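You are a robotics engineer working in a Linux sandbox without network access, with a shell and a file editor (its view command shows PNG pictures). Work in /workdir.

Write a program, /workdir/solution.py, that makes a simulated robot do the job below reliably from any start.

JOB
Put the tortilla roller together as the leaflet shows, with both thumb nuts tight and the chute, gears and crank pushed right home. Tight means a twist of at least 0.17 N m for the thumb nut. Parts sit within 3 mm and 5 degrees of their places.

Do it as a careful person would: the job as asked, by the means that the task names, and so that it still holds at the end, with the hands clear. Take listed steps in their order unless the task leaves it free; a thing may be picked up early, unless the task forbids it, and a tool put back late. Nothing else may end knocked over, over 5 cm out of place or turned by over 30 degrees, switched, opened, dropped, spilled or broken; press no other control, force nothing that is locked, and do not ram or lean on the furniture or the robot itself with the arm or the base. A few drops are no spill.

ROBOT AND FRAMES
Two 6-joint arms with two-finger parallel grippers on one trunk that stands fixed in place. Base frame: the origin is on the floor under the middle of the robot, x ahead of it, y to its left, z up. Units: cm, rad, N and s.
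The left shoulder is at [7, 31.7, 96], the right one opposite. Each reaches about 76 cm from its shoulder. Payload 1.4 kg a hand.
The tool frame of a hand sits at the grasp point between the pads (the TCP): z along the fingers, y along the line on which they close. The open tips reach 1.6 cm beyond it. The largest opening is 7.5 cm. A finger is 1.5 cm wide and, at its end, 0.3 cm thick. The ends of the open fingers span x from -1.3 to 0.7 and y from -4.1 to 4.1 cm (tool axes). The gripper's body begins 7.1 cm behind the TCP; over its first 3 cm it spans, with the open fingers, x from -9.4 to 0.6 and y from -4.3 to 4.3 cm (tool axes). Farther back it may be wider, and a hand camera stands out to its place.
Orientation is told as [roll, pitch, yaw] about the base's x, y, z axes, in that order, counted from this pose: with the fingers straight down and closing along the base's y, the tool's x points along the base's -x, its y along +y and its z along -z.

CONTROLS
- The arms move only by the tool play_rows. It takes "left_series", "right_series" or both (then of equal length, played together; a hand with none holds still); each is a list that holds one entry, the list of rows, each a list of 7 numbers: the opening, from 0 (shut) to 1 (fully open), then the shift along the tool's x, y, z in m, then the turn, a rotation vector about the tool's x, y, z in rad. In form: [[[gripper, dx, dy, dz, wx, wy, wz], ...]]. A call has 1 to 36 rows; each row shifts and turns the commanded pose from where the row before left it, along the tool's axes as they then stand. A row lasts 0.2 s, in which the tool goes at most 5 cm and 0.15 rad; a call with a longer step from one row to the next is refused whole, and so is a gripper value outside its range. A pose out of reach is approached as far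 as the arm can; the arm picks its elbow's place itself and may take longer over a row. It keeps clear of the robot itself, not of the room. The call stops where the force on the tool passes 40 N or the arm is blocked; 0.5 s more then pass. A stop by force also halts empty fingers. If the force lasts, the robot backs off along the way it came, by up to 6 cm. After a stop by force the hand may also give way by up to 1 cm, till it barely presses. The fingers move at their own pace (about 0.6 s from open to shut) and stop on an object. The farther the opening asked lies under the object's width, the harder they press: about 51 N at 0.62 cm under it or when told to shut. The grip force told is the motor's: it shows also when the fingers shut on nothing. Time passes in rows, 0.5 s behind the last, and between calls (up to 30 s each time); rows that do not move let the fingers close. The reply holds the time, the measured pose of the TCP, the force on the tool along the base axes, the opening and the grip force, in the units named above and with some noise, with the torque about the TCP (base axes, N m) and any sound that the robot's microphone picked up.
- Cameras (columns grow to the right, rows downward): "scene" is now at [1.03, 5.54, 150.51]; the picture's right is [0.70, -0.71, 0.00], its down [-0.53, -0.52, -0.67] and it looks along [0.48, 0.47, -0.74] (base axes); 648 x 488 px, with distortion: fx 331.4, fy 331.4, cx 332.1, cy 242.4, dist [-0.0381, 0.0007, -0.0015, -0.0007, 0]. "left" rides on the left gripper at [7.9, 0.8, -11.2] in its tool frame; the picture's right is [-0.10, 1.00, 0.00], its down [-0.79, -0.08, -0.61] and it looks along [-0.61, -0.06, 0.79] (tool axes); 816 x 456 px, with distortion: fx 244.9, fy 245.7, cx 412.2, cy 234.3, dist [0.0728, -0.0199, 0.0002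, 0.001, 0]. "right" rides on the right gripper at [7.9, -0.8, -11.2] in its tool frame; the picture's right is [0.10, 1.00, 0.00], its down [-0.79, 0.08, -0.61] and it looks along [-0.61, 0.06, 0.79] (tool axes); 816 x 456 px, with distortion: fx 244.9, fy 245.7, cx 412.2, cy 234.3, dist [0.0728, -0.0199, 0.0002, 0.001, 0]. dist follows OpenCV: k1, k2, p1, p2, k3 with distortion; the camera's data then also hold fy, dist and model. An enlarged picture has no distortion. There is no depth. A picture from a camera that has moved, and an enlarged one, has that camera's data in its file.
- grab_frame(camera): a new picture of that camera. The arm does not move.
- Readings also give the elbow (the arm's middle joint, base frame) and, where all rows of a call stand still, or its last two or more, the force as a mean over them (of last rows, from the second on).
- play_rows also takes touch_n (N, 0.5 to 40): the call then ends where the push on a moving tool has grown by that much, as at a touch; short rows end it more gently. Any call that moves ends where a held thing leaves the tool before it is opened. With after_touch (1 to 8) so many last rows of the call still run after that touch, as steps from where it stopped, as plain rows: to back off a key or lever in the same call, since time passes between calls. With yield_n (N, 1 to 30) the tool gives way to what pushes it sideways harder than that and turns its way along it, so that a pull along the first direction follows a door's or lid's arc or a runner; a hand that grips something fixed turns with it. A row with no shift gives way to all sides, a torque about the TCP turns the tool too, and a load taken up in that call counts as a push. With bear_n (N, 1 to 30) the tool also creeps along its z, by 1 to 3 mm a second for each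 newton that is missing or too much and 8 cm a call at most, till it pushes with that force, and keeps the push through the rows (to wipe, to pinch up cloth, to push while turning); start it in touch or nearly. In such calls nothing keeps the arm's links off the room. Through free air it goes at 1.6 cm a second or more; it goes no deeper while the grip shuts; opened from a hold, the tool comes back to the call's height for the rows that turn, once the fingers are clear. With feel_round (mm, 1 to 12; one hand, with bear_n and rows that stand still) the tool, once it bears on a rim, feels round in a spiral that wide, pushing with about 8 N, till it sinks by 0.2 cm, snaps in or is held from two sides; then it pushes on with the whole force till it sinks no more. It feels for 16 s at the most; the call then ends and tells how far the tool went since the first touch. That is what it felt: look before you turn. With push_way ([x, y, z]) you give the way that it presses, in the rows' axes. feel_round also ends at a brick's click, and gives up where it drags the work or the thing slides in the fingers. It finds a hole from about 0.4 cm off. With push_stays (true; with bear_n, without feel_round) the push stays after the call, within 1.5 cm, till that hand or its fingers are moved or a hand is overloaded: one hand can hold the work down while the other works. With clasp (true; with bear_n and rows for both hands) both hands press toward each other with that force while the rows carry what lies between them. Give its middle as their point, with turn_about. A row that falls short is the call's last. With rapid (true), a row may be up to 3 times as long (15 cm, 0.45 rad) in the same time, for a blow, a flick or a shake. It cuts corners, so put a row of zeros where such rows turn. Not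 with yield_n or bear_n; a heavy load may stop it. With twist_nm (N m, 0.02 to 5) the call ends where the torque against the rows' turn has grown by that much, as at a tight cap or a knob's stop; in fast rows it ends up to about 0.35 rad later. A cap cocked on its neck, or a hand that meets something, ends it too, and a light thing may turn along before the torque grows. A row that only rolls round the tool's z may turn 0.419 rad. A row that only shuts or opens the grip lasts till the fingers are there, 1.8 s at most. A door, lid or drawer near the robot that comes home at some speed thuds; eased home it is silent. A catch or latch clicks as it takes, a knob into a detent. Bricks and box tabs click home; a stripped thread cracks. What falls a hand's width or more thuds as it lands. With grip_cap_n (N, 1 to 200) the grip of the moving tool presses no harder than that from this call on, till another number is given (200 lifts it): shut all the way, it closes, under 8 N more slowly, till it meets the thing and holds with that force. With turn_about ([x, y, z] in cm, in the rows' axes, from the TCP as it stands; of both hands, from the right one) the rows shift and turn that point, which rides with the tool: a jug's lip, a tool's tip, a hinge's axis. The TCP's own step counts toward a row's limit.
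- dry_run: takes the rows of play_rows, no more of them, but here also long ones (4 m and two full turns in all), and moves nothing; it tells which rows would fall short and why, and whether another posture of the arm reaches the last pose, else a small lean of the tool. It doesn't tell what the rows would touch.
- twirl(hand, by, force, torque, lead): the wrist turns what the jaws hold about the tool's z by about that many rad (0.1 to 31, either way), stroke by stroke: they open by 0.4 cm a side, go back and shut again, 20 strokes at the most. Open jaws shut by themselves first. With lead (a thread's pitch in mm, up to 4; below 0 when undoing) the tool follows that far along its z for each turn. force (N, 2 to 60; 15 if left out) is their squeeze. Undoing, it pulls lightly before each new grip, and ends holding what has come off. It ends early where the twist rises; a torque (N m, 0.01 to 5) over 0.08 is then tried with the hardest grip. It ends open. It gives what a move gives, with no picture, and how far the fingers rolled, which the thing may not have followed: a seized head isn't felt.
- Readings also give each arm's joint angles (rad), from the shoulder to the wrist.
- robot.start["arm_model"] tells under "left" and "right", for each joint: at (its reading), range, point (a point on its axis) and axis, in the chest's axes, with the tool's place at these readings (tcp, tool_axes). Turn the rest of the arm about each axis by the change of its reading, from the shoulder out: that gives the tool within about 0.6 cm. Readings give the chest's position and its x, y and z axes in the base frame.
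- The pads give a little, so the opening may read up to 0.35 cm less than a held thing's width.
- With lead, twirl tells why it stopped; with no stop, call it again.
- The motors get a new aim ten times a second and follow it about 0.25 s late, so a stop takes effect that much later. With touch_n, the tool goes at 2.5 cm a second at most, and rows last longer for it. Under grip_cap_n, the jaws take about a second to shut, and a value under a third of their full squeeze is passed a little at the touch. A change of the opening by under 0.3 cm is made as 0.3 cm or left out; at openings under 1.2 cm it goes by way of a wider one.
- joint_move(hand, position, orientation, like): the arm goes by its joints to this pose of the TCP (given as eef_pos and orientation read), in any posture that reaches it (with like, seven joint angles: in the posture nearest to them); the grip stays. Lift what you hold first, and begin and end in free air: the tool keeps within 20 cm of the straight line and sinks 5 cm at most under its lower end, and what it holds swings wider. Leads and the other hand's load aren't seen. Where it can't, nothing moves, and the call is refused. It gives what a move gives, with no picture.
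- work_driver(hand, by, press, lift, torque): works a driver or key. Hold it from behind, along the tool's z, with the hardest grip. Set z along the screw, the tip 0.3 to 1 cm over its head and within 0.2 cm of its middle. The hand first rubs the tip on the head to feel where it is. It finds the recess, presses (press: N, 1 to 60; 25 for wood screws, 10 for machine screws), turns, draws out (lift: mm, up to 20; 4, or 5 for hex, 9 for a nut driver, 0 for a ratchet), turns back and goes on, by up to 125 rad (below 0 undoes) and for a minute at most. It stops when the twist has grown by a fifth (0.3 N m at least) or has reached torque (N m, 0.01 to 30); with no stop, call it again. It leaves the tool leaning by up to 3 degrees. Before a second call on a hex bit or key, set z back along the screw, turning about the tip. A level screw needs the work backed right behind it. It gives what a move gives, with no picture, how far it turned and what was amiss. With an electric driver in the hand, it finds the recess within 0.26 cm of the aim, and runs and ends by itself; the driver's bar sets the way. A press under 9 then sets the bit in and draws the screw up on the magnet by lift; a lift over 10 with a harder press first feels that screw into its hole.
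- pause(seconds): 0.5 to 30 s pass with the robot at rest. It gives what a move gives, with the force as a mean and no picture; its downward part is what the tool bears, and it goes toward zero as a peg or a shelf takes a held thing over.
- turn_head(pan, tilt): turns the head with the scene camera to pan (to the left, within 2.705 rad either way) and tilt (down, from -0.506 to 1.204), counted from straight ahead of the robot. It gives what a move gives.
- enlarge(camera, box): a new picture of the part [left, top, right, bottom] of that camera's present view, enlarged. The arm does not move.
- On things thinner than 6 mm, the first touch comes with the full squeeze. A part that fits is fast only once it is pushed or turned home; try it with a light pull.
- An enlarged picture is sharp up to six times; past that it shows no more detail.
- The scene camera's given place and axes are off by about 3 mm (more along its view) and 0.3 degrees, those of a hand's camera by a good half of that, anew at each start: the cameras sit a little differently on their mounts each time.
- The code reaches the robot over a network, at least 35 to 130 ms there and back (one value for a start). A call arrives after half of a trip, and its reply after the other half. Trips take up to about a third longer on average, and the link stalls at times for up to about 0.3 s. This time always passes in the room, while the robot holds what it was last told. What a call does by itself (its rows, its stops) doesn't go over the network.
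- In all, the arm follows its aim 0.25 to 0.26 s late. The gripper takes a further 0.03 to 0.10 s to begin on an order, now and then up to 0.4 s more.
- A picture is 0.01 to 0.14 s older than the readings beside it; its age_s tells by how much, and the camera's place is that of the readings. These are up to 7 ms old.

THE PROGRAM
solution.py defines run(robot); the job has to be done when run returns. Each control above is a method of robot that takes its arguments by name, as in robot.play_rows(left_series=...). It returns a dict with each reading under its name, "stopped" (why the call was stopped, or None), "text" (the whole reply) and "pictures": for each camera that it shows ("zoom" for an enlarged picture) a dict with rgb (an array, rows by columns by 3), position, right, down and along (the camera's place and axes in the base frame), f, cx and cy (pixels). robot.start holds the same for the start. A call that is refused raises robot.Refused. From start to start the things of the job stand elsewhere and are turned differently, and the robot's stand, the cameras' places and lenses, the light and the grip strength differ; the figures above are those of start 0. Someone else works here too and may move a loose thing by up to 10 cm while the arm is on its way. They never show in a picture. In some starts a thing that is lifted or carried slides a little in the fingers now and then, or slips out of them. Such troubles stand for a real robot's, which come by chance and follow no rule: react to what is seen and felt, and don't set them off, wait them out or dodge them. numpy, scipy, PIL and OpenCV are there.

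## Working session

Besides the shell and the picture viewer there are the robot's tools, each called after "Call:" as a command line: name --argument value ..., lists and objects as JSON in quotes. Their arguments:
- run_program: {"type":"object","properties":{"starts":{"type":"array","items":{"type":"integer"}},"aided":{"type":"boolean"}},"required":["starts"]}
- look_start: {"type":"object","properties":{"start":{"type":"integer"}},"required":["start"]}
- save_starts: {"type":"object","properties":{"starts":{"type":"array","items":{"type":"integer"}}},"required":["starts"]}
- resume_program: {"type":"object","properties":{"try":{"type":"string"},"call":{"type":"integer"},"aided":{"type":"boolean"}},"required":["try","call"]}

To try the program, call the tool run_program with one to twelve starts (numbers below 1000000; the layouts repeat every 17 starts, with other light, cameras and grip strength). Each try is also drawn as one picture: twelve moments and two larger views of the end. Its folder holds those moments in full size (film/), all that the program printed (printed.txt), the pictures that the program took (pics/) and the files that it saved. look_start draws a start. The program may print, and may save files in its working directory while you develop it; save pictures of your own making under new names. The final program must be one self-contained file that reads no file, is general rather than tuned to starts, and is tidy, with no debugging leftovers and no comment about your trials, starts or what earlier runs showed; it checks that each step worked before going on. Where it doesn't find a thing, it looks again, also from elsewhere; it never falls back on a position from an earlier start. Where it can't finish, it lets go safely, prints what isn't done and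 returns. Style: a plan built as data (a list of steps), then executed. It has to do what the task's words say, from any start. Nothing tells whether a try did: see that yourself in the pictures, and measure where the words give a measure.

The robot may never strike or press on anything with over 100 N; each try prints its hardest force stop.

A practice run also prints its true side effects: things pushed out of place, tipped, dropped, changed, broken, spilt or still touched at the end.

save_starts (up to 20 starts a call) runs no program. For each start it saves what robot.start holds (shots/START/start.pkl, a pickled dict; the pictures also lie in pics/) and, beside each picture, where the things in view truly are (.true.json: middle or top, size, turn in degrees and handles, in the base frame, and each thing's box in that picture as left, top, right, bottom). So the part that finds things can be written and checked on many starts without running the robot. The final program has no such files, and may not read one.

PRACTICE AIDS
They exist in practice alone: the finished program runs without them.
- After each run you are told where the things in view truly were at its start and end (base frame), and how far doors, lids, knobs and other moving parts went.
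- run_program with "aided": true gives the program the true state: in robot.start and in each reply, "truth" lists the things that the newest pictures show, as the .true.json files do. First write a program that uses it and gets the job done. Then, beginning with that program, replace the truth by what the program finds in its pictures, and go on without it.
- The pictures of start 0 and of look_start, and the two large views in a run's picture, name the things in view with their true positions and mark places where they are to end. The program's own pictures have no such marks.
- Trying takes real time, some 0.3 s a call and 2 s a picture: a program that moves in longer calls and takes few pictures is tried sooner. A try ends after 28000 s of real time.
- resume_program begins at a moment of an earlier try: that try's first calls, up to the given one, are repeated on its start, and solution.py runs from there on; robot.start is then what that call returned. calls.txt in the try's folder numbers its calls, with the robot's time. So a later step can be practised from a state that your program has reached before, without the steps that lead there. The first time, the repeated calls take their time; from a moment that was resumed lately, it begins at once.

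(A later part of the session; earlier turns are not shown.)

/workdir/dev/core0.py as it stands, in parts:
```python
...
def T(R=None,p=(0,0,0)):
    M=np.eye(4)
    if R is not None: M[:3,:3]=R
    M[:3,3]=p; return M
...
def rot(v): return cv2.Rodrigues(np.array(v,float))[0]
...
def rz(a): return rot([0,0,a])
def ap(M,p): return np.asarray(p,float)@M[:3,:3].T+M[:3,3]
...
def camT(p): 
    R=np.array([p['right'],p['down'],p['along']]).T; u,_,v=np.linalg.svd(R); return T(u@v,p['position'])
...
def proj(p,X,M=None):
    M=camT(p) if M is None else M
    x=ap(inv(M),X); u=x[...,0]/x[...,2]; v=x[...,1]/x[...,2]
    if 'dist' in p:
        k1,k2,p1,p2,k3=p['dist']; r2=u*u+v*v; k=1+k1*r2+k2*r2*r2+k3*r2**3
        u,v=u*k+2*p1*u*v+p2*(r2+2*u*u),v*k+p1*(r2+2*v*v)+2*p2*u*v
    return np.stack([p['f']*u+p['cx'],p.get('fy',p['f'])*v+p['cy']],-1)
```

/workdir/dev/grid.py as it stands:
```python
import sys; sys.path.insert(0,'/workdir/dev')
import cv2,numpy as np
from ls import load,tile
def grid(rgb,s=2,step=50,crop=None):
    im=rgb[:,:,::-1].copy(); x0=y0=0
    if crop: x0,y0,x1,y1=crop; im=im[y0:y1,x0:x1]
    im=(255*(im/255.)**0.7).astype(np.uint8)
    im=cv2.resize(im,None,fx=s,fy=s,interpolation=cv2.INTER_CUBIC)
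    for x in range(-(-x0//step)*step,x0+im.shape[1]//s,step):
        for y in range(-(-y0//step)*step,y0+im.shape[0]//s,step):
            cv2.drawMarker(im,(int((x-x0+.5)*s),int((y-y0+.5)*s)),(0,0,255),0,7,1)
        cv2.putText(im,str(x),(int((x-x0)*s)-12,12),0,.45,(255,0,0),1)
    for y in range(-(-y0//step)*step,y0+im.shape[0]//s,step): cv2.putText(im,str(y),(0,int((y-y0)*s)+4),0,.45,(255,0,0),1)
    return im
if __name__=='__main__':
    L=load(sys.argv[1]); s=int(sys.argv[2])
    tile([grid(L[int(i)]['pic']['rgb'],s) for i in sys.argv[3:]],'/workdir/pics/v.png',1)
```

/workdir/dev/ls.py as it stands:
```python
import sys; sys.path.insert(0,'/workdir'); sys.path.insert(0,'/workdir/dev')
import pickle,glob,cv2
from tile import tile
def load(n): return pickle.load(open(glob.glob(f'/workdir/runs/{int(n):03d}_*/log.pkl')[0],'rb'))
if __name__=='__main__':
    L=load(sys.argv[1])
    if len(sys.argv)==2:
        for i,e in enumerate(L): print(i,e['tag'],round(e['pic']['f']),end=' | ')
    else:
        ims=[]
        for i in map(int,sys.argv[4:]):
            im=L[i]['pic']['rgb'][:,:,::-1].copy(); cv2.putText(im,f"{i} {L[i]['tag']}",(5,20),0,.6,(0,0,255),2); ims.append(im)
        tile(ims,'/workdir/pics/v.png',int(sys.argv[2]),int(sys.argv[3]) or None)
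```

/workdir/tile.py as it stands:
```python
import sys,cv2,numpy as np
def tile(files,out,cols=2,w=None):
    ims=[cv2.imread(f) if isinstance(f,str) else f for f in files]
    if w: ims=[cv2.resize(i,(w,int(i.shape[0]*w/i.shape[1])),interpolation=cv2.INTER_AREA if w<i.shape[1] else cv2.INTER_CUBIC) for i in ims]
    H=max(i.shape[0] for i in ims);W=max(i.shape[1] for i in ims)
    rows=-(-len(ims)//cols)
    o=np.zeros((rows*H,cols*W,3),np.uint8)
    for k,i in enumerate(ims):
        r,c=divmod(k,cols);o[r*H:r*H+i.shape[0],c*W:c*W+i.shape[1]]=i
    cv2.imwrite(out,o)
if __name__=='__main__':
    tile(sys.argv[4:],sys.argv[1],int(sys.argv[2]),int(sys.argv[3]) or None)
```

View /workdir/pics/v.png

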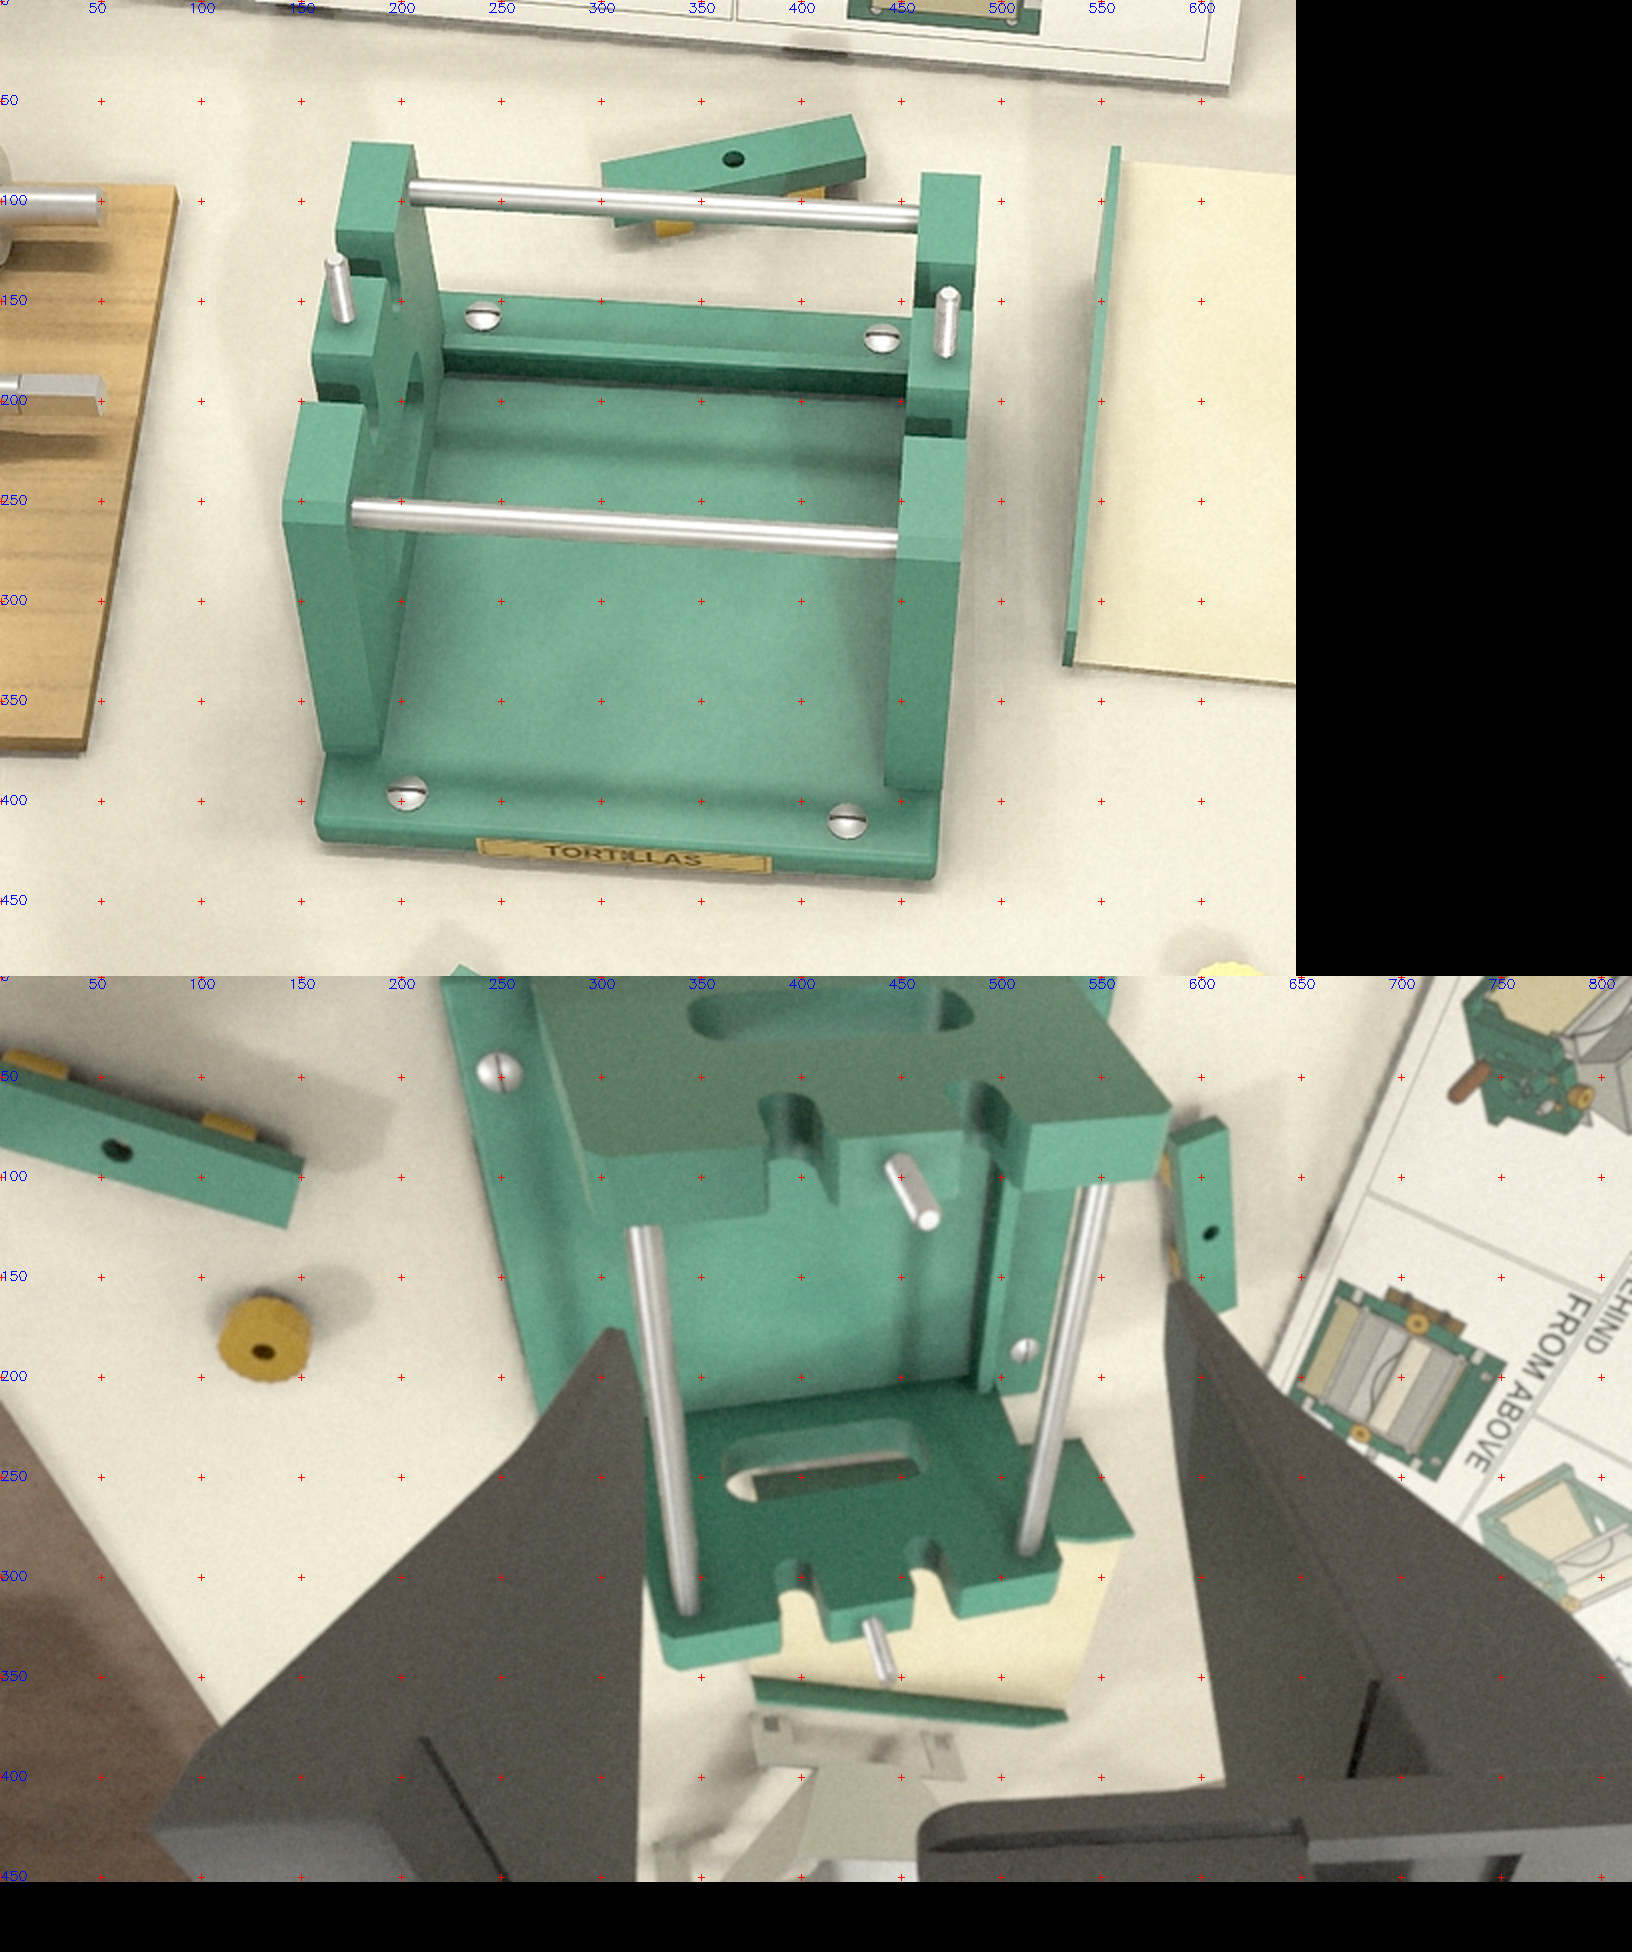

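```bash
cd /workdir/dev; cat > t2.py <<'E'
from core0 import *; from ls import load
from scipy.optimize import least_squares
L=load(5)
P=dict(x=55,y=7,yaw=-90,xi=6.8,xo=8.4,H=11,ty=6,m0=1.3,m1=2.9,cy=6.3,cz=10.5,by=6.5,bt=1.2,st=13,sx=6,sf=-8,sr=8,sz=1.4,bx=8.4,bf=-9,a=0,b=0,c=0,d=0,e=0,f=0)
O1=[('-xo,ty,H',352,142),('-xi,ty,H',413,144),('-xo,m1,H',336,229),('-xi,m1,H',395,232),('-xi,m0,H',387,279),('-xo,-m0,H',312,355),('-xi,-m0,H',373,356),('-xo,-m1,H',301,402),('-xi,-m1,H',363,405),('-xo,-ty,H',286,500),('-xi,-ty,H',349,503),('-xo,-cy,cz',283,521),('-xi,-cy,cz',345,524),('-xo,-by,bt',325,750),('-xi,-by,bt',381,753),
('xi,ty,H',922,174),('xo,ty,H',980,176),('xi,m1,H',916,262),('xo,m1,H',976,264),('xi,m0,H',913,309),('xo,m0,H',973,311),('xi,-m0,H',908,388),('xo,-m0,H',969,391),('xi,-m1,H',904,435),('xo,-m1,H',966,438),('xi,-ty,H',899,536),('xo,-ty,H',962,540),('xi,-cy,cz',898,559),('xo,-cy,cz',961,562),('xi,-by,bt',884,785),('xo,-by,bt',940,789),
('-(xi+xo)/2,0,st',335,259),('-(xi+xo)/2,0,H',345,316),('(xi+xo)/2,0,st',949,293),('(xi+xo)/2,0,H',946,351),('-sx,sr,sz',482,315),('sx,sr,sz',882,338),('-sx,sf,sz',407,792),('sx,sf,sz',847,820),('-bx,bf,0',318,840),('bx,bf,0',935,880)]
O2=[('-xo,-ty,H',605,1155),('-xi,-ty,H',615,1228),('-xo,-m1,H',762,1146),('-xi,-m1,H',768,1213),('-xo,-m0,H',835,1137),('-xi,-m0,H',838,1205),('-xo,m0,H',960,1130),('-xi,m0,H',958,1195),('-xo,m1,H',1032,1124),('-xi,m1,H',1025,1188),('-(xi+xo)/2,0,H',897,1165),('-(xi+xo)/2,0,st',929,1219),('(xi+xo)/2,0,H',872,1627),('(xi+xo)/2,0,st',890,1682),('-sx,sf,sz',499,1072),('sx,sr,sz',1025,1350),
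('xi,-ty,H',668,1638),('xo,-ty,H',680,1670),('xi,-m1,H',780,1622),('xo,-m1,H',782,1655),('xi,-m0,H',830,1610),('xo,-m0,H',830,1642),('xi,m0,H',912,1596),('xo,m0,H',912,1627),('xi,m1,H',960,1588),('xo,m1,H',960,1618),('xi,ty,H',1050,1572),('xo,ty,H',1050,1602)]
def res(v):
    p=dict(zip(P,v)); F=T(rz(p['yaw']*D),[p['x'],p['y'],74]); out=[]
    for O,i,oy in[(O1,1,0),(O2,23,976)]:
        pic=L[i]['pic']; C=camT(pic)
        if i==23: C=C@T(rot([p['a'],p['b'],p['c']]),[p['d'],p['e'],p['f']])
        X=ap(F,[eval(o[0],{},p) for o in O]); out.append((proj(pic,X,C)-[[o[1]/2-.5,(o[2]-oy)/2-.5] for o in O]).ravel())
    return np.concatenate(out+[[(p['sz']-p['bt']-.2)*10]])
s=least_squares(res,list(P.values()),loss='soft_l1'); print({k:round(float(v),3) for k,v in zip(P,s.x)},np.std(s.fun))
E
python3 t2.py; python3 grid.py 5 2 25 29
```

```text
{'x': 54.88, 'y': 7.581, 'yaw': -89.806, 'xi': 6.929, 'xo': 8.497, 'H': 11.299, 'ty': 6.024, 'm0': 1.329, 'm1': 2.904, 'cy': 6.485, 'cz': 10.993, 'by': 7.079, 'bt': 1.159, 'st': 13.532, 'sx': 6.019, 'sf': -8.396, 'sr': 8.492, 'sz': 1.359, 'bx': 8.494, 'bf': -9.293, 'a': -0.019, 'b': 0.051, 'c': -0.033, 'd': -0.654, 'e': 0.347, 'f': -0.055} 0.8495856723824085
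```

View /workdir/pics/v.png

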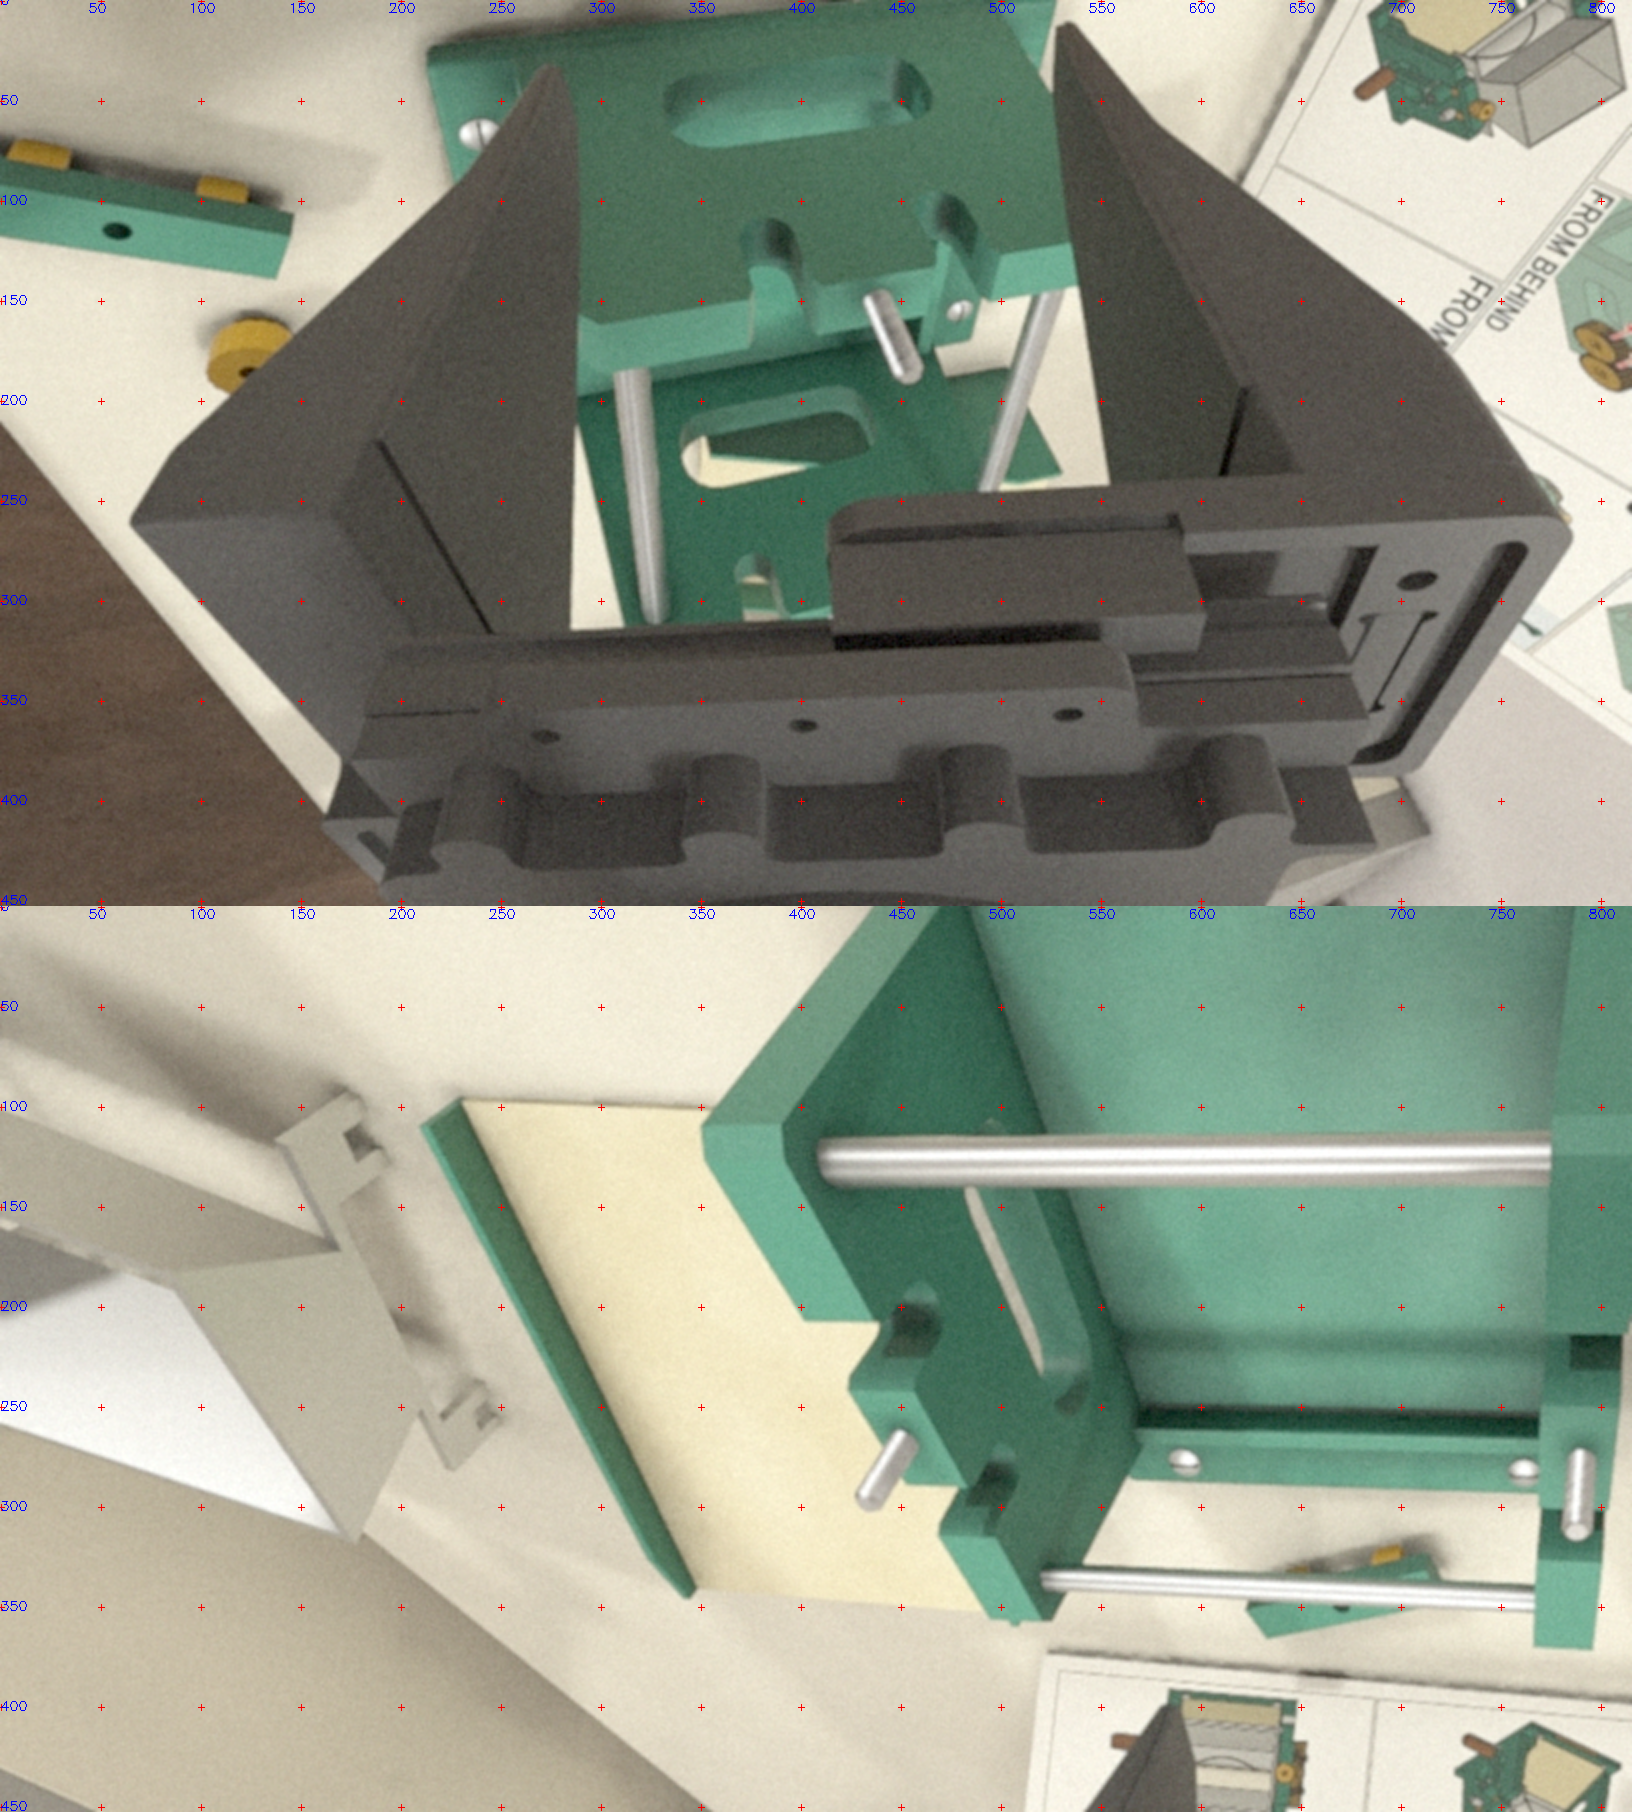

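```bash
cd /workdir/dev; python3 ls.py 5 3 0 2 3 4 7 8 9 10 6 11
```

```text
(no output)
```

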